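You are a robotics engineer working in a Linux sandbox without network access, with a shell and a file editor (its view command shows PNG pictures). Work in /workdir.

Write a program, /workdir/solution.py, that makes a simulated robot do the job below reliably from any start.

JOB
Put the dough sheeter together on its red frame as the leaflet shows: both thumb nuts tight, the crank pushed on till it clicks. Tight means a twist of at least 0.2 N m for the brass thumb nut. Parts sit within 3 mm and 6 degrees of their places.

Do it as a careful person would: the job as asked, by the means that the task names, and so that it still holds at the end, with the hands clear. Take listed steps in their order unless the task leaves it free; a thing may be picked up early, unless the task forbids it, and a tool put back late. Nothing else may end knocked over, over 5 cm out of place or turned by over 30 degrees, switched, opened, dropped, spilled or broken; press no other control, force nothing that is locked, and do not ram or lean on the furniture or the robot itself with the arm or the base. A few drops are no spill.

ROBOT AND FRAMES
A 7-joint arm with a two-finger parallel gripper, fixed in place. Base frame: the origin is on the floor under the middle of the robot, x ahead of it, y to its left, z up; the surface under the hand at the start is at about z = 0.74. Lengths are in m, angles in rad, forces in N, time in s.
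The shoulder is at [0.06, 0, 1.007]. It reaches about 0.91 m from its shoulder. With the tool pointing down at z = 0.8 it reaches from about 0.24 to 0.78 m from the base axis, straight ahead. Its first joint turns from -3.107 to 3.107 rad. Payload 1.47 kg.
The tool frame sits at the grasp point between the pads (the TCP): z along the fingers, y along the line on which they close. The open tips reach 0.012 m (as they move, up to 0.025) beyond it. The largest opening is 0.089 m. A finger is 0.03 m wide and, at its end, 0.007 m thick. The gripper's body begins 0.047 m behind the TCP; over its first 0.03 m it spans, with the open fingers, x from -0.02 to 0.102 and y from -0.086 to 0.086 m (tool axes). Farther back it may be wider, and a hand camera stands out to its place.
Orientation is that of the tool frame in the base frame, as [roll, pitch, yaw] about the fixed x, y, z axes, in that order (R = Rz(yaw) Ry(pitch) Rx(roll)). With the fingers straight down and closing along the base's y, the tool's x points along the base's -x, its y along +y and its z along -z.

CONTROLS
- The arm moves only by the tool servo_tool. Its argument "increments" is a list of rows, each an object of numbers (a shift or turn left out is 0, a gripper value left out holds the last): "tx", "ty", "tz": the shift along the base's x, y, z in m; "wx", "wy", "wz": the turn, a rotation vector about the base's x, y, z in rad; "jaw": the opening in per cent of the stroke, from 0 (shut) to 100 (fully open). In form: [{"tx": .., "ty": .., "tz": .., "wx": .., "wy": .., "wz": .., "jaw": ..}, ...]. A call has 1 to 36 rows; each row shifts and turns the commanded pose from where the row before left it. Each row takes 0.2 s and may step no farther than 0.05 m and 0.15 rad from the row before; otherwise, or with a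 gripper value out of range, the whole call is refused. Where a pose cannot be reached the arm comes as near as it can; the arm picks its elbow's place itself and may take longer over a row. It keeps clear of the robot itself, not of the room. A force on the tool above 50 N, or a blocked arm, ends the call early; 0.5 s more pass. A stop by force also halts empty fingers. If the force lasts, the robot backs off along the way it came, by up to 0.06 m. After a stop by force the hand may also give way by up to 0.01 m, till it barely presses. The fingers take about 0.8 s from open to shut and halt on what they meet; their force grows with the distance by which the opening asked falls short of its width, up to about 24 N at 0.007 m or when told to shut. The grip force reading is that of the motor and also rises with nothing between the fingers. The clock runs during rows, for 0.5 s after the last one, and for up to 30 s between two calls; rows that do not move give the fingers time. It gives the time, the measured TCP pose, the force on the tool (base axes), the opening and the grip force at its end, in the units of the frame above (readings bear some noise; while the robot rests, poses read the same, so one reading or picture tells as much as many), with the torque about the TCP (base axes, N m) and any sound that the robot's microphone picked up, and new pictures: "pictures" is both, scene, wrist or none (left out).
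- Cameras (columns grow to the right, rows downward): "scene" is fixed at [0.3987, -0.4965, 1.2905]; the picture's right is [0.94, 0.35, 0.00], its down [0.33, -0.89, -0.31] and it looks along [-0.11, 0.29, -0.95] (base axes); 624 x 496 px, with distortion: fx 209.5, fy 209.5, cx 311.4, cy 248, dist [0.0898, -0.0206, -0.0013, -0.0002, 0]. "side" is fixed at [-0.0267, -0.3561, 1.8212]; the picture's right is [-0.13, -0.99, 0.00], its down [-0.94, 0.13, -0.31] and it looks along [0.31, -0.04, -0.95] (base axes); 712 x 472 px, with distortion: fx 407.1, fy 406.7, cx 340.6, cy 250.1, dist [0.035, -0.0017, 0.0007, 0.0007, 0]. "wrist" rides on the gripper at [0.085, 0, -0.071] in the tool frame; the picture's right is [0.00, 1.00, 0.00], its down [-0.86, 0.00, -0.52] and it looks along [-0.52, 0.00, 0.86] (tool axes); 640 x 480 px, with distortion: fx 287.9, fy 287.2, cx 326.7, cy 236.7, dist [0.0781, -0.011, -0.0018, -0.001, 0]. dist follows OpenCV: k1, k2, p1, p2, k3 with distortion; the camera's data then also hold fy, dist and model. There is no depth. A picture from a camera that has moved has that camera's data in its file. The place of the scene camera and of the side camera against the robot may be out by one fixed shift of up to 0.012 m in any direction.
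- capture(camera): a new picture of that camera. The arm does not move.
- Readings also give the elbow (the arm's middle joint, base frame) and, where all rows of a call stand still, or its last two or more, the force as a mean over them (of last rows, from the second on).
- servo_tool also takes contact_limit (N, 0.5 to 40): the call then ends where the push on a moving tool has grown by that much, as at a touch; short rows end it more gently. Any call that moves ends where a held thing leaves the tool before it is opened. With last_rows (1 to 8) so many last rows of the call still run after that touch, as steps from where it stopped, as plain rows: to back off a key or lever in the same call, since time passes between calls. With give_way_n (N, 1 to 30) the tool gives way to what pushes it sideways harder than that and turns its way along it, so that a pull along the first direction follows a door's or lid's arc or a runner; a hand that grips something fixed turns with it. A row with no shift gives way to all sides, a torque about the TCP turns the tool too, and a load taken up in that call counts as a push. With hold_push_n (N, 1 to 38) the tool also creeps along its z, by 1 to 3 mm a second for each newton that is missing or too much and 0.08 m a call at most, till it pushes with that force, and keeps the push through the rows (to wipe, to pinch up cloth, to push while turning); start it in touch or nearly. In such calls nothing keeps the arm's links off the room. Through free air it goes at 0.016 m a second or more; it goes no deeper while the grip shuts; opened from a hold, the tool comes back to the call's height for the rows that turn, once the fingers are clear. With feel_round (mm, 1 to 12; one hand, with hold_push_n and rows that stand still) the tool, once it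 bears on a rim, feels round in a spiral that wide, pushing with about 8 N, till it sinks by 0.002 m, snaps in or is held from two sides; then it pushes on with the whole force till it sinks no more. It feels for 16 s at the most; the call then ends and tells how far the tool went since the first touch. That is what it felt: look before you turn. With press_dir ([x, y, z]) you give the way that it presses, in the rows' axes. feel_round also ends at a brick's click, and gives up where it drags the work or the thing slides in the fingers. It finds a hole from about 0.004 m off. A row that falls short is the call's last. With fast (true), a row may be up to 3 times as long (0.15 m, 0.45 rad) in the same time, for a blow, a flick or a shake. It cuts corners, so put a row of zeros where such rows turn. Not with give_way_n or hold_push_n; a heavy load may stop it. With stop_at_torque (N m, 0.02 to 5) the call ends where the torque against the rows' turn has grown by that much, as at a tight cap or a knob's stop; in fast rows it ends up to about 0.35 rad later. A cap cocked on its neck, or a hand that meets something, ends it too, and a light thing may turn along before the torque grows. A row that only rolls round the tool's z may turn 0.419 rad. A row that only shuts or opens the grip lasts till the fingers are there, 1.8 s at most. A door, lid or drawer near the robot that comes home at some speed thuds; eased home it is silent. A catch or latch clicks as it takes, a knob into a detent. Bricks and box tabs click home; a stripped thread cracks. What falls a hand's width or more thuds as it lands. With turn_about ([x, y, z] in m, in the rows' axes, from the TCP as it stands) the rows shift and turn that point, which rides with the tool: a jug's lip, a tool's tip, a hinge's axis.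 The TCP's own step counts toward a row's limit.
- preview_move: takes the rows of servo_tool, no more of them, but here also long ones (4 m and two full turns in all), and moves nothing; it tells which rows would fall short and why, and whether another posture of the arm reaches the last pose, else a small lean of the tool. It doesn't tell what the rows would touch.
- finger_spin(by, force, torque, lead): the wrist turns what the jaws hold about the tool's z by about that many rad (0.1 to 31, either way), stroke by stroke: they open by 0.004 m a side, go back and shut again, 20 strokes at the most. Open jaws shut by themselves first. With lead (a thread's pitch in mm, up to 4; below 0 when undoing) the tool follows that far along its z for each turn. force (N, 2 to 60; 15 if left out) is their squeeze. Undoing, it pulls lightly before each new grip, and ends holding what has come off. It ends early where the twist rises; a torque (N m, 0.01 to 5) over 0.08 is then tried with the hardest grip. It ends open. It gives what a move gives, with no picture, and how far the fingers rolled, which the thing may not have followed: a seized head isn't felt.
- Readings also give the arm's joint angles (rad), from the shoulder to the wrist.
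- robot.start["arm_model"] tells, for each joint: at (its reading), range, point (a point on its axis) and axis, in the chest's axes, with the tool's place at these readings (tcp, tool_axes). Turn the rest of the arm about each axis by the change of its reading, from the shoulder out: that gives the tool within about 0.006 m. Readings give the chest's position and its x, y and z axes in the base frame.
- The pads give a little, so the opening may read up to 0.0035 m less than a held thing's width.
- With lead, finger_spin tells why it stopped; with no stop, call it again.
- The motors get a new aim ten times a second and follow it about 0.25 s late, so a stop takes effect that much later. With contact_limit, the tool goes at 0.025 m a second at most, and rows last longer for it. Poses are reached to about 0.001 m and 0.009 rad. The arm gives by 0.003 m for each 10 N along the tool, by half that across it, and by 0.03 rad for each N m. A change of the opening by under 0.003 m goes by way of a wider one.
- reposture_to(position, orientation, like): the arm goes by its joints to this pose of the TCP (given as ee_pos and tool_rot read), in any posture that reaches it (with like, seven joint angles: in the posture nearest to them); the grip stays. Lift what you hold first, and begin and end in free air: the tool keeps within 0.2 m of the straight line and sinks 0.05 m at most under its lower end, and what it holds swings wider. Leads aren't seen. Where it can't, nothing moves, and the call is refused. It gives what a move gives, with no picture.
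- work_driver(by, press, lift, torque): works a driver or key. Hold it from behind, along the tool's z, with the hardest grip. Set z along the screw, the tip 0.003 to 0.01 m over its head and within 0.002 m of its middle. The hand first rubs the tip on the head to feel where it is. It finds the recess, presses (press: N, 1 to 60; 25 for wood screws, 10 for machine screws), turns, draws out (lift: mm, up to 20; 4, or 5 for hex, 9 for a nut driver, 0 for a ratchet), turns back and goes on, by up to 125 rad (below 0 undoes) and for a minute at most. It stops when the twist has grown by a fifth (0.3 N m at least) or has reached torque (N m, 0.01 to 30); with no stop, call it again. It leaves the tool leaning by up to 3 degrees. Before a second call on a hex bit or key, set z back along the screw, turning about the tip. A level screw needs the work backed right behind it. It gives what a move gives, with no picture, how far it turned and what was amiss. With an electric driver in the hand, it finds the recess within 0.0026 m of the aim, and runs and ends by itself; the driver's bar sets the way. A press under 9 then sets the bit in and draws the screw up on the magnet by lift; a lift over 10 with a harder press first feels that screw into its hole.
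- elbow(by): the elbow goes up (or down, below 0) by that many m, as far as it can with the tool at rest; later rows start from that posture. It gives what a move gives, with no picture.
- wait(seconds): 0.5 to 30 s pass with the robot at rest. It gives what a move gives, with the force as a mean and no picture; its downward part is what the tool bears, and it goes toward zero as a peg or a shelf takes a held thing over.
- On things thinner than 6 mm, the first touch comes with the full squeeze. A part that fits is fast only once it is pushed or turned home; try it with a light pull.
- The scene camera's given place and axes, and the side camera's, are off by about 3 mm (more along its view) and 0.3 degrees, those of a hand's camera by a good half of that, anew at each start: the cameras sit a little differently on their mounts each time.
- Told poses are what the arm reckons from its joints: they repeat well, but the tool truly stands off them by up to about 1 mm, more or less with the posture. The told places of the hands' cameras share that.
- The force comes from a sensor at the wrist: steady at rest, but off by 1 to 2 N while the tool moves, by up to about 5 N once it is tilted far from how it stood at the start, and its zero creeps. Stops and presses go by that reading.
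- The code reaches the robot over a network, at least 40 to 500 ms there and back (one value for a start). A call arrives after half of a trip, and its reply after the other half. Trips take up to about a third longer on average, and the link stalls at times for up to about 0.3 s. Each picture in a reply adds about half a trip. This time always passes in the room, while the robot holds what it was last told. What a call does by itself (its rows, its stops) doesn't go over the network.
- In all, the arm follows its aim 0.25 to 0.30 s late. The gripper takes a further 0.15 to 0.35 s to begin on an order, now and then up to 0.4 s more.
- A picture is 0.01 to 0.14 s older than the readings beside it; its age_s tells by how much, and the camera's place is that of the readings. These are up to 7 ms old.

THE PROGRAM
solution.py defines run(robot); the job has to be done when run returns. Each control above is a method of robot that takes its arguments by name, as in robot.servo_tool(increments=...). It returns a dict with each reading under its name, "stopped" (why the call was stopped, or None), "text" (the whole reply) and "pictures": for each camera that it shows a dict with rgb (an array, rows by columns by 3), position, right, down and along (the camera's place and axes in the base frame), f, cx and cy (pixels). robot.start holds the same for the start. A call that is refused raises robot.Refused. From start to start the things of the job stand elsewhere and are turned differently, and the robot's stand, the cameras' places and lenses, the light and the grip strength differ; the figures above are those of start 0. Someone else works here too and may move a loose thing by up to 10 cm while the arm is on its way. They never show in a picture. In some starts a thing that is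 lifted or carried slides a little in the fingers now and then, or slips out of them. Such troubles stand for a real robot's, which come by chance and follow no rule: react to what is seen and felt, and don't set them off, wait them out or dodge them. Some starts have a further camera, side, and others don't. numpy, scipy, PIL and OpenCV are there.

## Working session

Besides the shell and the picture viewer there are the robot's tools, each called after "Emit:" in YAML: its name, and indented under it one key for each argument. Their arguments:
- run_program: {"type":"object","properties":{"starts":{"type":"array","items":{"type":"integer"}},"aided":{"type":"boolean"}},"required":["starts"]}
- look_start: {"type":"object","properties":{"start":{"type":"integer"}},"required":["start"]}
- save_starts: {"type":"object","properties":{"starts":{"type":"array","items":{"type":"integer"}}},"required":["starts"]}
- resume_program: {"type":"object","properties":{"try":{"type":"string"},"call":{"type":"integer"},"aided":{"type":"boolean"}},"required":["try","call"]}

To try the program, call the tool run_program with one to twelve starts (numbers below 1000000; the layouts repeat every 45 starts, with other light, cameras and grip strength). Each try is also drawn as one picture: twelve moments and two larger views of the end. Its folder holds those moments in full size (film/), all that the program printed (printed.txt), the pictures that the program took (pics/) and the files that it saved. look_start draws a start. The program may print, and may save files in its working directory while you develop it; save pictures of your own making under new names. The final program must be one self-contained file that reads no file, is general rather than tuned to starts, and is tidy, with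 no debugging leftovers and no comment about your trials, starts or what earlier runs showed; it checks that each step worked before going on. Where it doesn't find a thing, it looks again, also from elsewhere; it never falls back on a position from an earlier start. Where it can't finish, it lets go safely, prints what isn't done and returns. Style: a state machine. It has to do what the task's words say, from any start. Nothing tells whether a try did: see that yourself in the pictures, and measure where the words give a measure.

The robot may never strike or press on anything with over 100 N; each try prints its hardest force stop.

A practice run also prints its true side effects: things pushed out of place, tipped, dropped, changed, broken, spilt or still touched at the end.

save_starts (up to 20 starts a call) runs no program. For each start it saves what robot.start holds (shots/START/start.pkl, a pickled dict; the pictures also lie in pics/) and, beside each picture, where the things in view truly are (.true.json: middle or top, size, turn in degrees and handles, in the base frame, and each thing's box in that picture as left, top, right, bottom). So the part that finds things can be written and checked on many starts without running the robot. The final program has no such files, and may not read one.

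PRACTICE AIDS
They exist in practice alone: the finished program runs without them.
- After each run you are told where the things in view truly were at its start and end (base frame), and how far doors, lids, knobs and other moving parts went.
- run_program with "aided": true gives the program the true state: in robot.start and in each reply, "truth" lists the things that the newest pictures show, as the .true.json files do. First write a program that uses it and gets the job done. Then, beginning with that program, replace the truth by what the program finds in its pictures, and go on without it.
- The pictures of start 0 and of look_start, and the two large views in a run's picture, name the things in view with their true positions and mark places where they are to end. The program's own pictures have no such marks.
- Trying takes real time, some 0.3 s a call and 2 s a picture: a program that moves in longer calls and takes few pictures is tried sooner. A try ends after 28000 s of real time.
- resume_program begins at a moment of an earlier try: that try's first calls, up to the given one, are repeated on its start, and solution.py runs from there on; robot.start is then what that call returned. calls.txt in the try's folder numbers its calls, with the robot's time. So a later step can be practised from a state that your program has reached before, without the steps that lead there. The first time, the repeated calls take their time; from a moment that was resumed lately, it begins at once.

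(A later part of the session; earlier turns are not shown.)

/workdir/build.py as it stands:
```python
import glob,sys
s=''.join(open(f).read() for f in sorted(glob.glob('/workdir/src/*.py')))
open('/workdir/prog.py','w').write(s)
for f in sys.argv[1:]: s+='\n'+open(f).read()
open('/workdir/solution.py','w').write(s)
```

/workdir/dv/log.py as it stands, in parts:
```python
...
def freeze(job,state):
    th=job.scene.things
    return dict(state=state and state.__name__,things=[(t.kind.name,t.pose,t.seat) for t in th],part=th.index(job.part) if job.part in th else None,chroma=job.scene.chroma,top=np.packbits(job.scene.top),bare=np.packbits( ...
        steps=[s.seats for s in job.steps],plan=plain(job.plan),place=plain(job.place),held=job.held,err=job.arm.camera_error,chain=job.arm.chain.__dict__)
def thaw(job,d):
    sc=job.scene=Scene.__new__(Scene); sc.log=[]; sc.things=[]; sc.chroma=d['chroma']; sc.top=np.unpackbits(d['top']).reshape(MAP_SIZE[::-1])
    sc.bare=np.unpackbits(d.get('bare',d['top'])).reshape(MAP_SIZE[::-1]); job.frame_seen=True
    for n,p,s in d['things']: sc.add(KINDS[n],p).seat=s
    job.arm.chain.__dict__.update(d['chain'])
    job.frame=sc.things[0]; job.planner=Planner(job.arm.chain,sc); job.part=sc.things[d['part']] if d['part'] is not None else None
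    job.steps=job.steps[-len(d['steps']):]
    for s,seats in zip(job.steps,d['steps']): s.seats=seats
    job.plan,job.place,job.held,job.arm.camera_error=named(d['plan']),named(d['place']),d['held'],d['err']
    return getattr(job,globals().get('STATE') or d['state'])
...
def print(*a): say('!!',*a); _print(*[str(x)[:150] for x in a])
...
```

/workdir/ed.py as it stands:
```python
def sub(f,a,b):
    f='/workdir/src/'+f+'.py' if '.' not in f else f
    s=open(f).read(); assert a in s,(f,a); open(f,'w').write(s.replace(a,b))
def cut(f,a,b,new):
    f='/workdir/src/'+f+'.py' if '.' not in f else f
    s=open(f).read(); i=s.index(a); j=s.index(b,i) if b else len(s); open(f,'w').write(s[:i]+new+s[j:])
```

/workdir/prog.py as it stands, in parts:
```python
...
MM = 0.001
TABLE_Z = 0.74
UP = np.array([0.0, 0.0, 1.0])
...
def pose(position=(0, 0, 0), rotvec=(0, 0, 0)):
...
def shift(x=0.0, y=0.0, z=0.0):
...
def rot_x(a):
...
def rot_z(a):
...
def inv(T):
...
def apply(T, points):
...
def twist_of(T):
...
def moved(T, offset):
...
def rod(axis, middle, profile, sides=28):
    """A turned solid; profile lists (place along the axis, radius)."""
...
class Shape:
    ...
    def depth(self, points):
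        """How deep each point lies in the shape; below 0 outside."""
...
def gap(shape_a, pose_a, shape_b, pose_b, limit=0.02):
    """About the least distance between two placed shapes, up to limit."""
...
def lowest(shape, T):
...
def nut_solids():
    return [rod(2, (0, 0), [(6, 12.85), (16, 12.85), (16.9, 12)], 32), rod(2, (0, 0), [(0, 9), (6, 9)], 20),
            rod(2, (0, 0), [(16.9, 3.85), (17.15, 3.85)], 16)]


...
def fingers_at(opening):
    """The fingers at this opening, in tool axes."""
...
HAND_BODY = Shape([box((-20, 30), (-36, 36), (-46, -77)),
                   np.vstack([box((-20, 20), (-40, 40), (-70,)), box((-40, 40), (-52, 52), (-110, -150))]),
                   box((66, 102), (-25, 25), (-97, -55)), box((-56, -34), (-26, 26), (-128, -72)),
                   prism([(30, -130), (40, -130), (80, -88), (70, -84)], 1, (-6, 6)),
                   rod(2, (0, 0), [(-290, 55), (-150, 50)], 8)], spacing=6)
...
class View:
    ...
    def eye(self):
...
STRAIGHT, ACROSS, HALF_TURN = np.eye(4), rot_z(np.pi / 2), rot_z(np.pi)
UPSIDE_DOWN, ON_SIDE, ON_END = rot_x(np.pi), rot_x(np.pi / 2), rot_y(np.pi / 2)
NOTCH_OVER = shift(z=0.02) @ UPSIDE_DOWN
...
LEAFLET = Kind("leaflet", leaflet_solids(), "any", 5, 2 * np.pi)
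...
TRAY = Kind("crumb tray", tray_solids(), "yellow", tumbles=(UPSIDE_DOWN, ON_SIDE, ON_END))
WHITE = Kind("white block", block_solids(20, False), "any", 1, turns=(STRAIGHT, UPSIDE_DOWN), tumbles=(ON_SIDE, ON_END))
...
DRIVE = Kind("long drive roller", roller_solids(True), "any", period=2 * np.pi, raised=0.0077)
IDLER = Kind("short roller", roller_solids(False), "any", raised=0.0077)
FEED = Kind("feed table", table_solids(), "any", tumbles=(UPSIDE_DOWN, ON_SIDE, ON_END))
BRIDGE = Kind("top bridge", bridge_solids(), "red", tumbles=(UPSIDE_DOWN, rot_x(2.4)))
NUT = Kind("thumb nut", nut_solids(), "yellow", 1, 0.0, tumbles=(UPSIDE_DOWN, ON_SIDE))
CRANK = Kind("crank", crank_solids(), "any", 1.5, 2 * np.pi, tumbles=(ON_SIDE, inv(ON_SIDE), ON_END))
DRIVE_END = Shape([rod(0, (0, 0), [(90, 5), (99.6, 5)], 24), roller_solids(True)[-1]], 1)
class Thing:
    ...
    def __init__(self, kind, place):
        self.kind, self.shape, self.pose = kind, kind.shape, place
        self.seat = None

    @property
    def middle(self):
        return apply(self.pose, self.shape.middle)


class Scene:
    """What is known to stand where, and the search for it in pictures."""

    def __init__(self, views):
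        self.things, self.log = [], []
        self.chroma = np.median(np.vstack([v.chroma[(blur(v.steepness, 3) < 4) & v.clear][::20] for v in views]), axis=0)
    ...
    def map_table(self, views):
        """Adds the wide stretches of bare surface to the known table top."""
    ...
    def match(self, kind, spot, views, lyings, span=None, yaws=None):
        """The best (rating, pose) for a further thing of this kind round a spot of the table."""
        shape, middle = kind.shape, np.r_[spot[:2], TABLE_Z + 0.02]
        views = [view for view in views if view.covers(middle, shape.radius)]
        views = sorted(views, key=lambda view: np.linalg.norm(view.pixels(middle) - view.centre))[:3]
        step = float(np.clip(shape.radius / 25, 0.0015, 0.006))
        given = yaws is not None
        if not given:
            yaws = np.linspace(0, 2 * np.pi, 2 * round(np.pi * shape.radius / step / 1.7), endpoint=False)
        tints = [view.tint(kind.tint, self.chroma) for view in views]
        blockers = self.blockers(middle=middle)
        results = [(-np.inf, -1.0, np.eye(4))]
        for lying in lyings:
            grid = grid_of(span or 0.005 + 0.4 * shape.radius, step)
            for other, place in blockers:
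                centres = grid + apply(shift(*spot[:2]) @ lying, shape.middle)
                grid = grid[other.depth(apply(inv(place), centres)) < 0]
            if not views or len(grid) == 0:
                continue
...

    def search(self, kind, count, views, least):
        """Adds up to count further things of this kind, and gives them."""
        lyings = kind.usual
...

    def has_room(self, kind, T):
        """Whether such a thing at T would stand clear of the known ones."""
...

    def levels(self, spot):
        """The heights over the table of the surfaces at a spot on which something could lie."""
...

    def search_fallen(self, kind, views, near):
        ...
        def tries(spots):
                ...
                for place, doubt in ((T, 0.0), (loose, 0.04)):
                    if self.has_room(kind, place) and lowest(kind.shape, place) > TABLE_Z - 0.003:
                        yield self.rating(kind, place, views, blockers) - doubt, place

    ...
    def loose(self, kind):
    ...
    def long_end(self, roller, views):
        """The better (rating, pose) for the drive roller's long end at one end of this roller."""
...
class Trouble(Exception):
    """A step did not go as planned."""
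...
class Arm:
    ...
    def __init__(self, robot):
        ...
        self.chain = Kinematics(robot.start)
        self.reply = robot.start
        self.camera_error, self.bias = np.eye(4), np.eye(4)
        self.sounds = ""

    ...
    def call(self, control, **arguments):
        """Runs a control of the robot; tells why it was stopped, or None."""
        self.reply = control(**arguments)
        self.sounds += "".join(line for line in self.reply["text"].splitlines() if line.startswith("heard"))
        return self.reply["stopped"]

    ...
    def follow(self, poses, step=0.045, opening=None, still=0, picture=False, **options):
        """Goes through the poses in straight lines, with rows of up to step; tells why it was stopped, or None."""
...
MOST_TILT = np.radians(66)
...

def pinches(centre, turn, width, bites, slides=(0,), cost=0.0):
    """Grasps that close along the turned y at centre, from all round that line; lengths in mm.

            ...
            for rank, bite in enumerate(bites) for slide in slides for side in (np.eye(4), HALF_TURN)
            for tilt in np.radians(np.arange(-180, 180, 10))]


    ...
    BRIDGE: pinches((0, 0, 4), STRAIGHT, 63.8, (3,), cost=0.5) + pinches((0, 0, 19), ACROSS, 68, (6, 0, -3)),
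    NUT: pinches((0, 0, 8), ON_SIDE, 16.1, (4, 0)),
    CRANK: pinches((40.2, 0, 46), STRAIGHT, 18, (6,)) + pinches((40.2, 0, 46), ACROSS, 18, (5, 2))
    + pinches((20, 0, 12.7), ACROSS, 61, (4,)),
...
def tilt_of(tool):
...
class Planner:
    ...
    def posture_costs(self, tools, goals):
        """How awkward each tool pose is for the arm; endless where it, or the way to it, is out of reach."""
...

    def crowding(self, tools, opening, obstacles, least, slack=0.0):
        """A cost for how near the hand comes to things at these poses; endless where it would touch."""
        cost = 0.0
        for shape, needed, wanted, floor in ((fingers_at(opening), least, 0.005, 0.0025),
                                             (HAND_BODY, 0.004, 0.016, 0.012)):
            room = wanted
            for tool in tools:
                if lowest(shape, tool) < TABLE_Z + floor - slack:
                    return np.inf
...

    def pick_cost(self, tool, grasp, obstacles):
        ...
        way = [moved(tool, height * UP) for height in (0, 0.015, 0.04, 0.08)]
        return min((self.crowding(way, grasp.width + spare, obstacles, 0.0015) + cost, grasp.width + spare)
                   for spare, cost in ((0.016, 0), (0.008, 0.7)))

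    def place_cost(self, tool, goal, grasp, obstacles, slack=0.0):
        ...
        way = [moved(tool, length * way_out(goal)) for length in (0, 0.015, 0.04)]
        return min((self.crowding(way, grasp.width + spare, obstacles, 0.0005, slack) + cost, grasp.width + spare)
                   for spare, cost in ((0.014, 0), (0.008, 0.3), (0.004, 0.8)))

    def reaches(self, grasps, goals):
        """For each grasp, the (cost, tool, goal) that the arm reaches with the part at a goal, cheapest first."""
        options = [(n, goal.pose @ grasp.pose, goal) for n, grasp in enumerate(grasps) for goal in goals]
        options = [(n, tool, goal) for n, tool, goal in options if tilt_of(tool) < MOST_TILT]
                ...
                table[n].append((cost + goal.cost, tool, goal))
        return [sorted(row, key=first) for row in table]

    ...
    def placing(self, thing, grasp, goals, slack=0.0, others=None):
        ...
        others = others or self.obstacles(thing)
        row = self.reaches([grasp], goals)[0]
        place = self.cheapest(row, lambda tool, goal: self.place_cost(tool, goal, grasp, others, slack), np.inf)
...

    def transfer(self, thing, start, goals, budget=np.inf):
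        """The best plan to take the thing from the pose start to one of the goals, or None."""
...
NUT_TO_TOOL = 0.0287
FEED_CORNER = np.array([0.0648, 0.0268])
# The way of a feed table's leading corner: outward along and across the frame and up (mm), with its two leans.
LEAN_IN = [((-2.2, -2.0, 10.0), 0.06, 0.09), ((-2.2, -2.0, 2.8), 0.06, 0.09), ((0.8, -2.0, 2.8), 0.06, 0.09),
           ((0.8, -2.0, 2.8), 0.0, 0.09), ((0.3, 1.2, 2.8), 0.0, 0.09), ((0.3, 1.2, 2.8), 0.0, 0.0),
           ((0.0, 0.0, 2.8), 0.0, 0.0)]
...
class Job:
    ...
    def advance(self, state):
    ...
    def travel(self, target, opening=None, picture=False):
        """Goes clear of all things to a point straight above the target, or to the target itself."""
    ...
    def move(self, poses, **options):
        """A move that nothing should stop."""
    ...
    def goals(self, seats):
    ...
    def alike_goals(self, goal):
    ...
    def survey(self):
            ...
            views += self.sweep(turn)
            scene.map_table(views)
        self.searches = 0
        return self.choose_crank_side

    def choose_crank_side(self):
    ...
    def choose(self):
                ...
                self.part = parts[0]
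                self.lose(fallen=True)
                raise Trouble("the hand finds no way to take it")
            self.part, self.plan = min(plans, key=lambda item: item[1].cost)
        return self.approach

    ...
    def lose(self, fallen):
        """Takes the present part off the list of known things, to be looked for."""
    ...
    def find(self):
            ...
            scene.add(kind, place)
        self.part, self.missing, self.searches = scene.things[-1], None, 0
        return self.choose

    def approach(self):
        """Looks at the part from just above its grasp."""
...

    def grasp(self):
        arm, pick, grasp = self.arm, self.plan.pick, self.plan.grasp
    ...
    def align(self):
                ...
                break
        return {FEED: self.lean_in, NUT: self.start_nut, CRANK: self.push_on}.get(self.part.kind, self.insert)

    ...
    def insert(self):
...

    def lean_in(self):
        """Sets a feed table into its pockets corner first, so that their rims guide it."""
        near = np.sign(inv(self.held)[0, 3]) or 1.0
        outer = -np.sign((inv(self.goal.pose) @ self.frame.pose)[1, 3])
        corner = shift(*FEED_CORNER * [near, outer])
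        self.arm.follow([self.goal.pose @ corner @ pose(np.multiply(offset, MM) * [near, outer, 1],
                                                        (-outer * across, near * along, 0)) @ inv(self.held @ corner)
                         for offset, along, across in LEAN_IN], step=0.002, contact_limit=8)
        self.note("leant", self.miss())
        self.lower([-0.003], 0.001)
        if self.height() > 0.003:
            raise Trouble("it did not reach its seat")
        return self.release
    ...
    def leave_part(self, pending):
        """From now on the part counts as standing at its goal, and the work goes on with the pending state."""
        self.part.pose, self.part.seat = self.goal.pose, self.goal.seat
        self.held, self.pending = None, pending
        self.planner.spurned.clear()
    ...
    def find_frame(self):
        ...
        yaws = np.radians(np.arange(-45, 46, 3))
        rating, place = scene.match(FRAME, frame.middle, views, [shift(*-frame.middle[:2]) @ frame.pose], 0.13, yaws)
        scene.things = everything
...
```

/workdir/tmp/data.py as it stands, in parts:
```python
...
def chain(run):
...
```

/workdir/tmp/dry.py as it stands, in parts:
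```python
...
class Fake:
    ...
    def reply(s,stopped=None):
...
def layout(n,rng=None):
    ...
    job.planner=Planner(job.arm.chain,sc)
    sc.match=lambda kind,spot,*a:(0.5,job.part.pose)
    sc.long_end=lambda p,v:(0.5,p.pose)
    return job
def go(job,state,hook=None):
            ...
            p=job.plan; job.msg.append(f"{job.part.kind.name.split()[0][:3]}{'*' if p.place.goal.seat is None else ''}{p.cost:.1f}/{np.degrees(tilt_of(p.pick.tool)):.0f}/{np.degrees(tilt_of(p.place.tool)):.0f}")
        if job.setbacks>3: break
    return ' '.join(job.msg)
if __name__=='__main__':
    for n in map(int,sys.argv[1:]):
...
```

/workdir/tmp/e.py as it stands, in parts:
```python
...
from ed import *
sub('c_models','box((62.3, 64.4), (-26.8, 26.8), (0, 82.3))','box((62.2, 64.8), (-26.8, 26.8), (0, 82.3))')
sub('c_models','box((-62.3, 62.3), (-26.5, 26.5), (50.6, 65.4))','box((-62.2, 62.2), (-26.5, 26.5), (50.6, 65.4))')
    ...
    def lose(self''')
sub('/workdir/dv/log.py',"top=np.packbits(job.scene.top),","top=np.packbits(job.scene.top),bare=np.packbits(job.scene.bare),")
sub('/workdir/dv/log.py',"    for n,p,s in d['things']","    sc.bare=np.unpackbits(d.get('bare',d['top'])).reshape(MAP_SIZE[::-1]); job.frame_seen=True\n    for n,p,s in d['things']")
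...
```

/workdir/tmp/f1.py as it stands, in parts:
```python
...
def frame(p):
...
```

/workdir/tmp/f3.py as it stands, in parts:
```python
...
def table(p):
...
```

View /workdir/tmp/a.png

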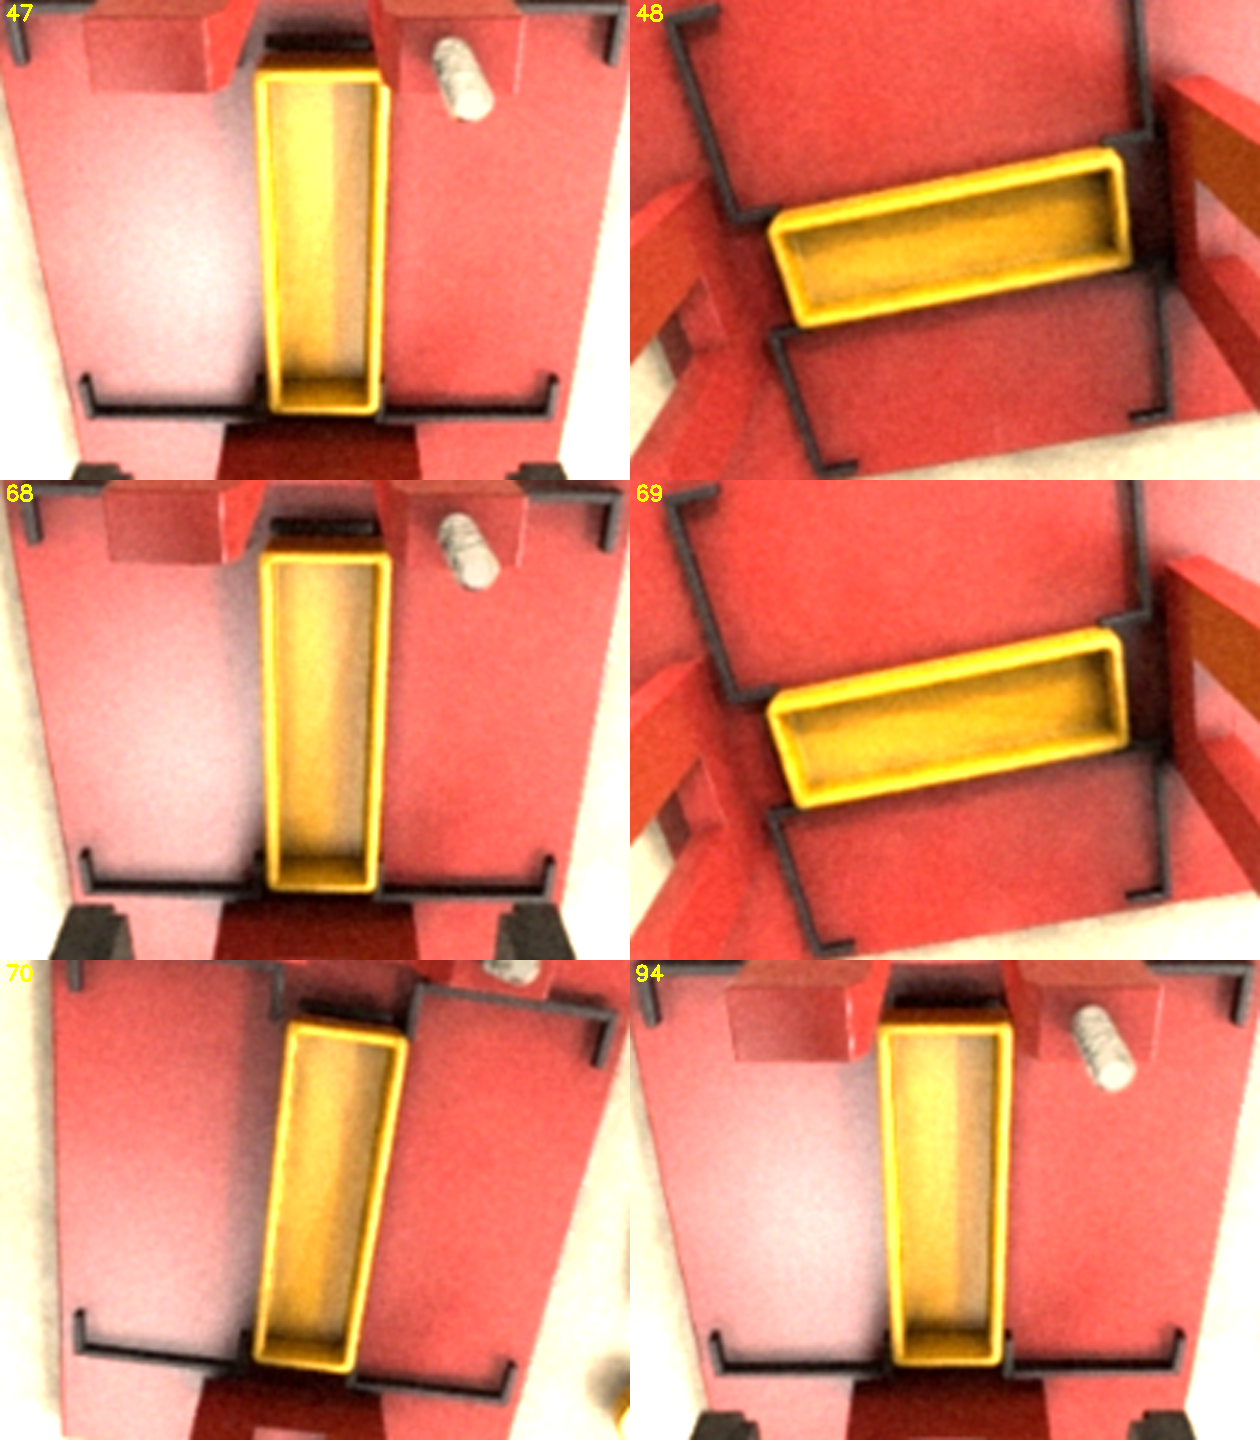

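```bash
cd /workdir; cp -r src src_bak_034; cat > tmp/e1.py <<'E'
import sys; sys.path.insert(0,'/workdir')
from ed import *
# ---- models
sub('c_models','''rod(2, (0, 0), [(0, 9), (6, 9)], 20),
            rod(2, (0, 0), [(16.9, 3.85), (17.15, 3.85)], 16)]''','''rod(2, (0, 0), [(0.25, 9), (6, 9)], 20),
            rod(2, (0, 0), [(0, 3.85), (17.15, 3.85)], 16)]''')
# ---- scene
sub('e_scene','''tumbles=(UPSIDE_DOWN, ON_SIDE))
CRANK''','''tumbles=(UPSIDE_DOWN, ON_SIDE, rot_x(1.0)))
CRANK''')
sub('e_scene','''        self.seat = None

    @property''','''        self.seat, self.disturbed = None, False

    @property''')
cut('e_scene','    def has_room','    def levels','''    def has_room(self, kind, T, depth=0.005):
        """Whether such a thing at T would stand clear of the known ones, but for this depth."""
        return not any(gap(kind.shape, T, thing.shape, thing.pose) < -depth or thing.kind is kind
                       and np.linalg.norm(apply(T, kind.shape.middle) - thing.middle) < 0.015 for thing in self.things)

    def buried(self, kind, T):
        """The share of such a thing at T that would lie inside known ones."""
        points = apply(T, kind.shape.inner)
        return np.any([t.shape.depth(apply(inv(t.pose), points)) > 0 for t in self.things], axis=0).mean()

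    def refresh(self, views, near):
        """Follows the loose things round a spot, where a falling part may have nudged them."""
        for thing in self.things[1:]:
            if thing.seat is None and thing.kind is not LEAFLET and (
                    np.linalg.norm((thing.middle - near)[:2]) < thing.shape.radius + 0.1):
                index = self.things.index(thing)
                del self.things[index]
                rating, place = self.match(thing.kind, thing.middle, views, [thing.lying], 0.02,
                                           np.radians(np.arange(-21, 22, 3)))
                blockers = self.blockers(thing)
                if rating > max(0.3, self.rating(thing.kind, thing.pose, views, blockers) + 0.08):
                    thing.pose = place
                self.things.insert(index, thing)

''')
sub('e_scene','''        return apply(self.pose, self.shape.middle)

''','''        return apply(self.pose, self.shape.middle)

    @property
    def lying(self):
        """The pose, brought with its middle over the origin."""
        return shift(*-self.middle[:2]) @ self.pose

''')
sub('e_scene','''                    if self.has_room(kind, place) and lowest(kind.shape, place) > TABLE_Z - 0.003:
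                        yield''','''                    doubt += 0.0 if self.has_room(kind, place) else 0.1
                    if (self.has_room(kind, place, np.inf) and self.buried(kind, place) < 0.2
                            and lowest(kind.shape, place) > TABLE_Z - 0.003):
                        yield''')
sub('e_scene','''            blockers = self.blockers(middle=middle)
''','''            blockers = self.blockers(middle=middle)
''') if 0 else None
# ---- planner
sub('g_plan','''slides=(0,), cost=0.0):''','''slides=(0,), cost=0.0, tilts=range(-180, 180, 10)):''')
sub('g_plan','''np.radians(np.arange(-180, 180, 10))]''','''np.radians(tilts)]''')
sub('g_plan','''    NUT: pinches((0, 0, 8), ON_SIDE, 16.1, (4, 0)),
''','''    NUT: pinches((0, 0, 8), ON_SIDE, 16.1, (4, 0)) + pinches((0, 0, 0.3), STRAIGHT, 25.7, (7,), tilts=(125,))
    + pinches((0, 0, 13), STRAIGHT, 25.7, (3.5,), tilts=(35,)) + pinches((0, 0, 15), STRAIGHT, 25.7, (5,), tilts=(55,)),
''')
cut('g_plan','    def crowding','        cost = 0.0','''    def crowding(self, tools, opening, obstacles, least, floor, slack=0.0):
        """A cost for how near the hand comes to things at these poses; endless where it would touch."""
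''')
sub('g_plan','''        for shape, needed, wanted, floor in ((fingers_at(opening), least, 0.005, 0.0025),
                                             (HAND_BODY, 0.004, 0.016, 0.012)):''','''        for shape, needed, wanted, height in ((fingers_at(opening), least, 0.005, floor), (HAND_BODY, 0.004, 0.016, 0.012)):''')
sub('g_plan','TABLE_Z + floor - slack','TABLE_Z + height - slack')
sub('g_plan','obstacles, 0.0015) + cost','obstacles, 0.0015, 0.0025) + cost')
sub('g_plan','obstacles, 0.0005, slack) + cost','obstacles, 0.0005, 0.0, slack) + cost')
cut('g_plan','        options = [(n, goal.pose @ grasp.pose, goal)','        return [sorted(row','''        places, table = np.array([goal.pose for goal in goals]), [[] for _ in grasps]
        options = []
        for n, grasp in enumerate(grasps):
            tools = places @ grasp.pose
            corners = np.vstack([fingers_at(grasp.width).corners, HAND_BODY.corners])
            heights = (tools[:, 2, :3] @ corners.T).min(axis=1) + tools[:, 2, 3] - TABLE_Z
            options += [(n, tools[k], goals[k]) for k in np.flatnonzero((tilt_of(tools) < MOST_TILT) & (heights > -slack))]
        costs = self.posture_costs([o[1] for o in options], [o[2] for o in options]) if options else []
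        for (n, tool, goal), cost in zip(options, costs):
            if np.isfinite(cost):
                table[n].append((cost + goal.cost, tool, goal))
''')
sub('g_plan','def reaches(self, grasps, goals):','def reaches(self, grasps, goals, slack=0.0):')
sub('g_plan','self.reaches([grasp], goals)[0]','self.reaches([grasp], goals, slack)[0]')
# ---- arm
sub('f_arm','''        self.reply = robot.start
''','''        self.reply = self.earlier = robot.start
''')
sub('f_arm','''        self.reply = control(**arguments)
''','''        self.earlier, self.reply = self.reply, control(**arguments)
''')
# ---- job
cut('h_job','    def approach','    def grasp','''    def hover(self):
        """Goes to just above the planned grasp."""
        pick = self.plan.pick
        top = apply(self.part.pose, self.part.shape.corners)[:, 2].max()
        target = moved(pick.tool, (top + 0.035 - lowest(fingers_at(pick.opening), pick.tool)) * UP)
        self.travel(target, pick.opening)
        self.move([target], still=1, picture=True)

    def approach(self):
        """Looks at the part from just above its grasp."""
        part, pick = self.part, self.plan.pick
        self.hover()
        view = self.arm.view()
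        rating, place = self.scene.look_closely(part, view)
        self.note("look", rating, twist_of(inv(part.pose) @ place) * 1000)
        if rating < 0.23:
            self.lose(fallen=part.disturbed)
            raise Trouble("it is not where it was")
        turned_over = place[2, :3] @ part.pose[2, :3] < 0.9
        part.pose = place
        if part.kind is DRIVE:
            rating, part.pose = self.scene.long_end(part, [view])
            for other in self.scene.loose(IDLER) if rating < 0.05 else []:
                part.pose, other.pose = other.pose, part.pose
                raise Trouble("this is the short roller")
        plan = self.planner.transfer(part, part.pose, self.alike_goals(self.plan.place.goal))
        if turned_over or not plan:
            self.part = None
            raise Trouble("it lies otherwise than it seemed")
        self.plan = plan
        change = twist_of(inv(pick.tool) @ plan.pick.tool)
        if np.linalg.norm(change[:3]) > 0.02 or np.linalg.norm(change[3:]) > 0.3:
            self.hover()
        return self.grasp

''')
sub('e_scene','''    def search(self, kind, count''','''    def look_closely(self, part, view):
        """The best (rating, pose) for a known part in a close picture; a disturbed one may lie any way up."""
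        kind, lyings = part.kind, [part.lying]
        if kind is WHITE and abs(part.pose[2, 2]) > 0.99:
            lyings.append(part.lying @ NOTCH_OVER)
        level = shift(z=lowest(part.shape, part.pose) - TABLE_Z)
        tumbled = [level @ lying for lying in kind.tumbled] if part.disturbed else []
        self.things.remove(part)
        unturned = self.match(kind, part.middle, [view], lyings, 0.008, np.radians(np.arange(-9, 10, 3)))
        turned = self.match(kind, part.middle, [view], lyings + tumbled, 0.015 if tumbled else 0.008)
        self.things.append(part)
        return unturned if unturned[0] > turned[0] - 0.05 else turned

    def search(self, kind, count''')
sub('h_job','''        scene.map_table(views)
        known =''','''        scene.map_table(views)
        if fallen and near is not None:
            scene.refresh(views, near)
        known =''')
sub('h_job','''        self.part, self.missing, self.searches = scene.things[-1], None, 0
''','''        self.part, self.missing, self.searches = scene.things[-1], None, 0
        self.part.disturbed = True
''')
sub('h_job','''        self.part.pose, self.part.seat = self.goal.pose, self.goal.seat
''','''        self.part.pose, self.part.seat, self.part.disturbed = self.goal.pose, self.goal.seat, True
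''')
sub('h_job','''            else:
                self.lose(fallen=True)
        if self.held is None and''','''            else:
                back = np.subtract(arm.earlier["ee_pos"], arm.reply["ee_pos"])
                self.part.pose = moved(self.part.pose, back * min(1.0, 0.06 / (np.linalg.norm(back) + MM)))
                self.lose(fallen=True)
        if self.held is None and''')
sub('h_job','[shift(*-frame.middle[:2]) @ frame.pose]','[frame.lying]')
sub('h_job','FEED_CORNER = np.array([0.0648, 0.0268])\n','')
sub('h_job',"# The way of a feed table's leading corner","# The way of a part's leading corner into its pockets")
sub('h_job','''        return {FEED: self.lean_in, NUT: self.start_nut, CRANK: self.push_on}.get(self.part.kind, self.insert)''',
'''        ways = {TRAY: self.lean_in, FEED: self.lean_in, NUT: self.start_nut, CRANK: self.push_on}
        return ways.get(self.part.kind, self.insert)''')
cut('h_job','    def lean_in','        self.note("leant"','''    def lean_in(self):
        """Sets a feed table into its pockets corner first, or the tray end first, so that the rims guide it."""
        tool = inv(self.held)
        if self.part.kind is TRAY:
            near, outer = -np.sign(tool[0, 0]), 0.0
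        else:
            near, outer = np.sign(tool[0, 3]) or 1.0, -np.sign((inv(self.goal.pose) @ self.frame.pose)[1, 3])
        corner = shift(*self.part.shape.high[:2] * [near, outer])
        self.arm.follow([self.goal.pose @ corner @ pose(np.multiply(offset, MM) * [near, outer, 1],
                                                        (-outer * across, near * along, 0)) @ inv(self.held @ corner)
                         for offset, along, across in LEAN_IN], step=0.002, contact_limit=8)
''')
sub('/workdir/dv/log.py','err=job.arm.camera_error,chain=','err=job.arm.camera_error,bias=job.arm.bias,chain=')
sub('/workdir/dv/log.py',"    job.arm.chain.__dict__.update(d['chain'])\n","    job.arm.chain.__dict__.update(d['chain']); job.arm.bias=d.get('bias',np.eye(4))\n")
sub('/workdir/tmp/dry.py',"    sc.match=lambda kind,spot,*a:(0.5,job.part.pose)\n","    sc.look_closely=lambda part,v:(0.5,part.pose)\n")
E
python3 tmp/e1.py && python3 build.py dv/log.py && cd tmp && cat > t61.py <<'E'
from dry import *
for n in (0,):
  for li in (1,2,3):
    t=time.time(); job=layout(n)
    job.steps=job.steps[-2:-1]; job.steps[0].seats=job.steps[0].seats[:1]
    nuts=job.scene.loose(NUT); job.scene.things.remove(nuts[1]); p=nuts[0]
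    p.pose=shift(*p.middle[:2])@rot_z(0.7)@NUT.tumbled[li]; job.part=p
    def hook(job,state):
        if state==job.release: job.msg.append(f"[{job.goal.pose[2,2]:.1f}]")
    print(n,li,go(job,job.choose,hook),f'{time.time()-t:.0f}s',flush=True)
E
OMP_NUM_THREADS=1 python3 t61.py
```

```text
0 1 thu*12.4/55/35 [0.0] thu5.7/40/50 !the sheeter is put together 6s
0 2 thu5.8/30/60 !the sheeter is put together 0s
0 3 thu2.0/27/30 !the sheeter is put together 1s
```

```bash
cd /workdir/tmp; cat > drop.py <<'E'
# dry drop test: every part is dropped somewhere along its way in a random lying
from dry import *
import copy
def snapshot(job):
    return dict(th=[(t,t.pose.copy(),t.seat,t.disturbed) for t in job.scene.things],steps=[(s,list(s.seats)) for s in job.steps],T=job.arm.robot.T.copy(),w=job.arm.robot.w,reply=job.arm.reply,
      at={k:getattr(job,k) for k in('part','plan','place','held','setbacks','misfits','pending','missing')},bare=job.scene.bare.copy(),sp=list(job.planner.spurned))
def restore(job,d):
    job.scene.things=[t for t,*_ in d['th']]
    for t,p,s,u in d['th']: t.pose,t.seat,t.disturbed=p.copy(),s,u
    job.steps=[s for s,_ in d['steps']]
    for s,x in d['steps']: s.seats=list(x)
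    job.arm.robot.T=d['T'].copy(); job.arm.robot.w=d['w']; job.arm.reply=d['reply']; job.__dict__.update(d['at']); job.scene.bare=d['bare'].copy(); job.planner.spurned=list(d['sp'])
def fall(job,rng,li=None):
    p=job.part; sc=job.scene; a=apply(job.plan.pick.goal.pose,p.shape.middle); b=apply(job.goal.pose,p.shape.middle)
    sc.things.remove(p)
    for _ in range(200):
        u=rng.uniform(0,0.8); spot=a+u*(b-a)+rng.normal(0,0.02,3)
        i=rng.integers(len(p.kind.tumbled)) if li is None else li
        lv=sc.levels(spot)[-1]
        T=shift(*spot[:2],lv)@rot_z(rng.uniform(0,6.28))@p.kind.tumbled[i]
        if sc.has_room(p.kind,T,0.0007) and (lv<0.013 or all(abs(sc.levels(spot+d)[-1]-lv)<0.002 for d in np.array([[1,0,0],[-1,0,0],[0,1,0],[0,-1,0]])*0.008)): break
    sc.things.append(p); p.pose=T; p.disturbed=True; job.held=None
    near=min((gap(p.shape,T,t.shape,t.pose,0.1),t.kind.name) for t in sc.things if t is not p)
    return f"{p.kind.name} L{i} lv{lv*1000:.0f} r{np.linalg.norm((p.middle-job.arm.chain.shoulder)[:2]):.2f} gap{near[0]*1000:.0f}{near[1].split()[-1]}"
def case(job,rng,li=None):
    d=snapshot(job); job.msg=[]; t=time.time(); head=fall(job,rng,li); T=job.part.pose.copy()
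    job.arm.robot.T=moved(job.arm.robot.T,(0.97-job.arm.robot.T[2,3])*UP); job.arm.robot.w=0.05; job.arm.reply=job.arm.robot.reply()
    done=[]
    def hook(job,state):
        if state==job.tick_off or state==job.check: done.append(1); return lambda:None
    S.print=lambda *a:job.msg.append('!'+' '.join(map(str,a)))
    m=go(job,job.choose,hook); restore(job,d)
    return ('ok  ' if done else 'FAIL')+f" {head} | {m[:200]} {time.time()-t:.0f}s"
def walk(n,each):
    job=layout(n); state=job.choose_crank_side; k=0
    while state:
        S.print=lambda *a:None
        if state==job.carry and job.goal.seat is not None: each(job,k); k+=1
        state=job.advance(state)
if __name__=='__main__':
    seed=int(sys.argv[1])
    for n in map(int,sys.argv[2:]):
        walk(n,lambda job,k:print(n,k,case(job,np.random.default_rng([seed,n,k])),flush=True))
E
OMP_NUM_THREADS=1 nohup python3 drop.py 0 0 1 2 3 6 7 8 9 10 11 12 13 > drop0.txt 2>&1 &
sleep 100; cat drop0.txt; cd ..; python3 -c "import solution"
```

```text
0 0 ok   crumb tray L3 lv12 r0.50 gap-0frame | cru*10.1/0/0 cru*9.1/50/40 cru2.7/0/0 35s
```

Emit:
run_program:
  starts: [10,11,4,12,13,14]

```text
start 10: the program ran to its end; ended at 1076 s after 277 calls; force stops 0; side effects: none; picture: runs/035_start10/film.png
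truly, at the start (base frame, m): sheeter frame middle [0.674, -0.016, 0.81], turned 95.0 degrees; crumb tray middle [0.419, -0.258, 0.749], turned 79.0 degrees; long drive roller middle [0.623, 0.312, 0.763], turned -11.0 degrees; short roller middle [0.696, 0.309, 0.763], turned -11.0 degrees; white bearing block middle [0.518, -0.442, 0.75], turned -107.0 degrees; white bearing block middle [0.562, -0.187, 0.75], turned -79.0 degrees; blue gap block middle [0.456, -0.046, 0.756], turned -116.0 degrees; feed table middle [0.481, 0.223, 0.781], turned -141.0 degrees; white bearing block middle [0.501, -0.165, 0.75], turned 13.0 degrees; white bearing block middle [0.646, -0.342, 0.75], turned -107.0 degrees; blue gap block middle [0.521, -0.033, 0.756], turned 87.0 degrees; feed table middle [0.53, 0.415, 0.781], turned -91.0 degrees; top bridge middle [0.706, -0.455, 0.755], turned 157.0 degrees; brass thumb nut middle [0.561, -0.247, 0.748], turned 55.0 degrees; brass thumb nut middle [0.537, 0.016, 0.748], turned 6.0 degrees; crank middle [0.503, -0.343, 0.771], turned 89.0 degrees
truly, at the end (base frame, m): sheeter frame middle [0.674, -0.016, 0.81], turned 95.0 degrees; crumb tray middle [0.675, -0.016, 0.761], turned 95.0 degrees; long drive roller middle [0.673, -0.007, 0.804], turned -174.0 degrees; short roller middle [0.674, -0.015, 0.835], turned -175.0 degrees; white bearing block middle [0.682, -0.096, 0.794], turned -85.0 degrees; white bearing block middle [0.681, -0.096, 0.845], turned -85.0 degrees; blue gap block middle [0.666, 0.064, 0.82], turned -85.0 degrees; feed table middle [0.723, -0.012, 0.793], turned -85.0 degrees; white bearing block middle [0.666, 0.063, 0.794], turned 95.0 degrees; white bearing block middle [0.666, 0.064, 0.845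], turned -85.0 degrees; blue gap block middle [0.681, -0.096, 0.82], turned 95.0 degrees; feed table middle [0.625, -0.02, 0.793], turned -85.0 degrees; top bridge middle [0.674, -0.016, 0.871], turned 95.0 degrees; brass thumb nut middle [0.689, 0.066, 0.872], turned 75.0 degrees; brass thumb nut middle [0.658, -0.098, 0.872], turned 24.0 degrees; crank middle [0.661, 0.112, 0.783], turned -171.0 degrees
the sheeter is put together
left: [('crank', 0)]

start 11: the program ran to its end; ended at 1183 s after 296 calls; force stops 0; side effects: none; picture: runs/035_start11/film.png
truly, at the start (base frame, m): sheeter frame middle [0.588, 0.03, 0.81], turned 176.0 degrees; crumb tray middle [0.385, 0.102, 0.749], turned 89.0 degrees; long drive roller middle [0.617, 0.394, 0.763], turned -16.0 degrees; short roller middle [0.689, 0.385, 0.763], turned -16.0 degrees; white bearing block middle [0.705, 0.191, 0.75], turned 23.0 degrees; white bearing block middle [0.56, -0.107, 0.75], turned -78.0 degrees; blue gap block middle [0.62, -0.107, 0.756], turned 96.0 degrees; feed table middle [0.492, 0.229, 0.781], turned -18.0 degrees; white bearing block middle [0.797, -0.175, 0.75], turned -59.0 degrees; white bearing block middle [0.59, -0.252, 0.75], turned -91.0 degrees; blue gap block middle [0.413, -0.065, 0.756], turned -92.0 degrees; feed table middle [0.462, 0.367, 0.781], turned -108.0 degrees; top bridge middle [0.674, -0.233, 0.755], turned -87.0 degrees; brass thumb nut middle [0.43, -0.132, 0.748], turned 91.0 degrees; brass thumb nut middle [0.508, -0.103, 0.748], turned -39.0 degrees; crank middle [0.439, -0.272, 0.771], turned 120.0 degrees
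truly, at the end (base frame, m): sheeter frame middle [0.588, 0.03, 0.81], turned 176.0 degrees; crumb tray middle [0.588, 0.03, 0.761], turned 176.0 degrees; long drive roller middle [0.578, 0.03, 0.804], turned -94.0 degrees; short roller middle [0.589, 0.03, 0.835], turned -94.0 degrees; white bearing block middle [0.668, 0.024, 0.794], turned 176.0 degrees; white bearing block middle [0.508, 0.036, 0.845], turned -4.0 degrees; blue gap block middle [0.508, 0.036, 0.82], turned 176.0 degrees; feed table middle [0.592, 0.08, 0.793], turned -4.0 degrees; white bearing block middle [0.508, 0.036, 0.794], turned -5.0 degrees; white bearing block middle [0.668, 0.023, 0.845], turned -5.0 degrees; blue gap block middle [0.668, 0.024, 0.82], turned -4.0 degrees; feed table middle [0.584, -0.02, 0.793], turned -4.0 degrees; top bridge middle [0.588, 0.03, 0.871], turned -4.0 degrees; brass thumb nut middle [0.666, 0.001, 0.872], turned 29.0 degrees; brass thumb nut middle [0.51, 0.059, 0.872], turned 34.0 degrees; crank middle [0.459, 0.039, 0.783], turned 84.0 degrees
the sheeter is put together
left: [('crank', 0)]

start 4: the program ran to its end; ended at 1382 s after 311 calls; force stops 0; side effects: none; picture: runs/035_start4/film.png
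truly, at the start (base frame, m): 
truly, at the end (base frame, m): sheeter frame middle [0.596, -0.024, 0.81], turned 179.0 degrees; crumb tray middle [0.597, -0.023, 0.761], turned 179.0 degrees; long drive roller middle [0.586, -0.023, 0.804], turned -91.0 degrees; short roller middle [0.597, -0.023, 0.835], turned -91.0 degrees; white bearing block middle [0.516, -0.023, 0.794], turned -1.0 degrees; white bearing block middle [0.677, -0.025, 0.845], turned 179.0 degrees; blue gap block middle [0.677, -0.024, 0.82], turned -1.0 degrees; feed table middle [0.597, 0.027, 0.793], turned -1.0 degrees; white bearing block middle [0.677, -0.025, 0.794], turned -1.0 degrees; white bearing block middle [0.517, -0.023, 0.845], turned 179.0 degrees; blue gap block middle [0.516, -0.022, 0.82], turned -1.0 degrees; feed table middle [0.596, -0.074, 0.793], turned 179.0 degrees; top bridge middle [0.597, -0.023, 0.871], turned -1.0 degrees; brass thumb nut middle [0.676, -0.048, 0.872], turned 105.0 degrees; brass thumb nut middle [0.516, 0.001, 0.872], turned 77.0 degrees; crank middle [0.467, -0.022, 0.783], turned -89.0 degrees
white block, approach: it is not where it was
the sheeter is put together
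left: [('crank', 0)]

start 12: the program ran to its end; ended at 646 s after 227 calls; force stops 0; side effects: sheeter crank is still touched; picture: runs/035_start12/film.png
truly, at the start (base frame, m): sheeter frame middle [0.604, -0.081, 0.81], turned -79.0 degrees; crumb tray middle [0.39, -0.197, 0.749], turned -143.0 degrees; long drive roller middle [0.564, 0.292, 0.763], turned -21.0 degrees; short roller middle [0.635, 0.277, 0.763], turned -21.0 degrees; white bearing block middle [0.406, -0.059, 0.75], turned 128.0 degrees; white bearing block middle [0.441, -0.326, 0.75], turned -119.0 degrees; blue gap block middle [0.645, -0.282, 0.756], turned 95.0 degrees; feed table middle [0.41, 0.118, 0.781], turned 178.0 degrees; white bearing block middle [0.338, -0.351, 0.75], turned 127.0 degrees; white bearing block middle [0.391, -0.43, 0.75], turned -101.0 degrees; blue gap block middle [0.534, -0.291, 0.756], turned -128.0 degrees; feed table middle [0.434, 0.341, 0.781], turned -100.0 degrees; top bridge middle [0.617, -0.413, 0.755], turned 20.0 degrees; brass thumb nut middle [0.601, -0.521, 0.748], turned 151.0 degrees; brass thumb nut middle [0.695, -0.245, 0.748], turned -90.0 degrees; crank middle [0.437, 0.022, 0.771], turned -143.0 degrees
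truly, at the end (base frame, m): sheeter frame middle [0.604, -0.081, 0.81], turned -79.0 degrees; crumb tray middle [0.605, -0.081, 0.761], turned 101.0 degrees; long drive roller middle [0.602, -0.07, 0.804], turned -169.0 degrees; short roller middle [0.605, -0.081, 0.835], turned -169.0 degrees; white bearing block middle [0.619, -0.159, 0.794], turned 101.0 degrees; white bearing block middle [0.59, -0.002, 0.845], turned -80.0 degrees; blue gap block middle [0.619, -0.16, 0.82], turned 101.0 degrees; feed table middle [0.41, 0.118, 0.781], turned 178.0 degrees; white bearing block middle [0.338, -0.351, 0.75], turned 127.0 degrees; white bearing block middle [0.589, -0.002, 0.794], turned -79.0 degrees; blue gap block middle [0.59, -0.003, 0.82], turned -79.0 degrees; feed table middle [0.434, 0.341, 0.781], turned -100.0 degrees; top bridge middle [0.617, -0.413, 0.755], turned 20.0 degrees; brass thumb nut middle [0.601, -0.521, 0.748], turned 151.0 degrees; brass thumb nut middle [0.695, -0.245, 0.748], turned -90.0 degrees; crank middle [0.496, -0.325, 0.782], turned -135.0 degrees
white block, approach: it is not where it was
white block, set_down: it did not reach the table
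white block, set_down: it did not reach the table
white block, set_down: it did not reach the table
white block, set_down: it did not reach the table
white block, set_down: it did not reach the table
white block, set_down: it did not reach the table
white block, set_down: it did not reach the table
white block, set_down: it did not reach the table
left: [('white block', 1), ('feed table', 2)]

start 13: the program ran to its end; ended at 1063 s after 277 calls; force stops 0; side effects: none; picture: runs/035_start13/film.png
truly, at the start (base frame, m): sheeter frame middle [0.636, 0.144, 0.81], turned -90.0 degrees; crumb tray middle [0.44, 0.003, 0.749], turned 123.0 degrees; long drive roller middle [0.661, 0.44, 0.763], turned -27.0 degrees; short roller middle [0.73, 0.417, 0.763], turned -27.0 degrees; white bearing block middle [0.635, -0.019, 0.75], turned -21.0 degrees; white bearing block middle [0.518, -0.187, 0.75], turned -130.0 degrees; blue gap block middle [0.487, -0.402, 0.756], turned 41.0 degrees; feed table middle [0.455, 0.122, 0.781], turned 21.0 degrees; white bearing block middle [0.389, -0.366, 0.75], turned -46.0 degrees; white bearing block middle [0.461, -0.178, 0.75], turned -64.0 degrees; blue gap block middle [0.573, -0.284, 0.756], turned -175.0 degrees; feed table middle [0.391, 0.274, 0.781], turned -88.0 degrees; top bridge middle [0.704, -0.19, 0.755], turned 98.0 degrees; brass thumb nut middle [0.421, -0.119, 0.748], turned -88.0 degrees; brass thumb nut middle [0.573, -0.151, 0.748], turned 29.0 degrees; crank middle [0.543, -0.089, 0.771], turned -159.0 degrees
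truly, at the end (base frame, m): sheeter frame middle [0.636, 0.144, 0.81], turned -90.0 degrees; crumb tray middle [0.637, 0.144, 0.761], turned -90.0 degrees; long drive roller middle [0.636, 0.134, 0.804], turned 180.0 degrees; short roller middle [0.636, 0.144, 0.835], turned 0.0 degrees; white bearing block middle [0.636, 0.064, 0.794], turned 90.0 degrees; white bearing block middle [0.636, 0.064, 0.845], turned -90.0 degrees; blue gap block middle [0.636, 0.064, 0.82], turned 90.0 degrees; feed table middle [0.686, 0.144, 0.793], turned -90.0 degrees; white bearing block middle [0.636, 0.225, 0.794], turned 90.0 degrees; white bearing block middle [0.637, 0.224, 0.845], turned -90.0 degrees; blue gap block middle [0.637, 0.225, 0.82], turned -90.0 degrees; feed table middle [0.587, 0.145, 0.793], turned -91.0 degrees; top bridge middle [0.637, 0.144, 0.871], turned -90.0 degrees; brass thumb nut middle [0.659, 0.224, 0.872], turned 6.0 degrees; brass thumb nut middle [0.613, 0.064, 0.872], turned 9.0 degrees; crank middle [0.636, 0.015, 0.783], turned 8.0 degrees
the sheeter is put together
left: [('crank', 0)]

start 14: the program ran to its end; ended at 1162 s after 278 calls; force stops 0; side effects: none; picture: runs/035_start14/film.png
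truly, at the start (base frame, m): sheeter frame middle [0.584, -0.076, 0.81], turned -106.0 degrees; crumb tray middle [0.382, -0.09, 0.749], turned -94.0 degrees; long drive roller middle [0.632, 0.233, 0.763], turned 1.0 degrees; short roller middle [0.703, 0.245, 0.763], turned 1.0 degrees; white bearing block middle [0.348, -0.522, 0.75], turned -87.0 degrees; white bearing block middle [0.331, -0.281, 0.75], turned -54.0 degrees; blue gap block middle [0.428, -0.497, 0.756], turned -1.0 degrees; feed table middle [0.4, 0.074, 0.781], turned -84.0 degrees; white bearing block middle [0.469, -0.341, 0.75], turned -128.0 degrees; white bearing block middle [0.483, -0.403, 0.75], turned -91.0 degrees; blue gap block middle [0.325, -0.189, 0.756], turned -11.0 degrees; feed table middle [0.495, 0.342, 0.781], turned -81.0 degrees; top bridge middle [0.605, -0.387, 0.755], turned -93.0 degrees; brass thumb nut middle [0.803, -0.338, 0.748], turned -8.0 degrees; brass thumb nut middle [0.489, -0.475, 0.748], turned -100.0 degrees; crank middle [0.449, -0.275, 0.771], turned 88.0 degrees
truly, at the end (base frame, m): sheeter frame middle [0.584, -0.076, 0.81], turned -106.0 degrees; crumb tray middle [0.585, -0.076, 0.761], turned 74.0 degrees; long drive roller middle [0.582, -0.086, 0.804], turned 164.0 degrees; short roller middle [0.584, -0.076, 0.835], turned -16.0 degrees; white bearing block middle [0.562, -0.154, 0.794], turned -106.0 degrees; white bearing block middle [0.607, 0.001, 0.845], turned -106.0 degrees; blue gap block middle [0.562, -0.154, 0.82], turned 74.0 degrees; feed table middle [0.537, -0.063, 0.793], turned -106.0 degrees; white bearing block middle [0.607, 0.001, 0.794], turned -106.0 degrees; white bearing block middle [0.562, -0.153,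 0.845], turned -106.0 degrees; blue gap block middle [0.607, 0.001, 0.82], turned 74.0 degrees; feed table middle [0.633, -0.091, 0.793], turned -106.0 degrees; top bridge middle [0.585, -0.077, 0.871], turned 74.0 degrees; brass thumb nut middle [0.628, -0.006, 0.872], turned 26.0 degrees; brass thumb nut middle [0.54, -0.147, 0.872], turned -86.0 degrees; crank middle [0.549, -0.201, 0.783], turned -9.0 degrees
the sheeter is put together
left: [('crank', 0)]
```

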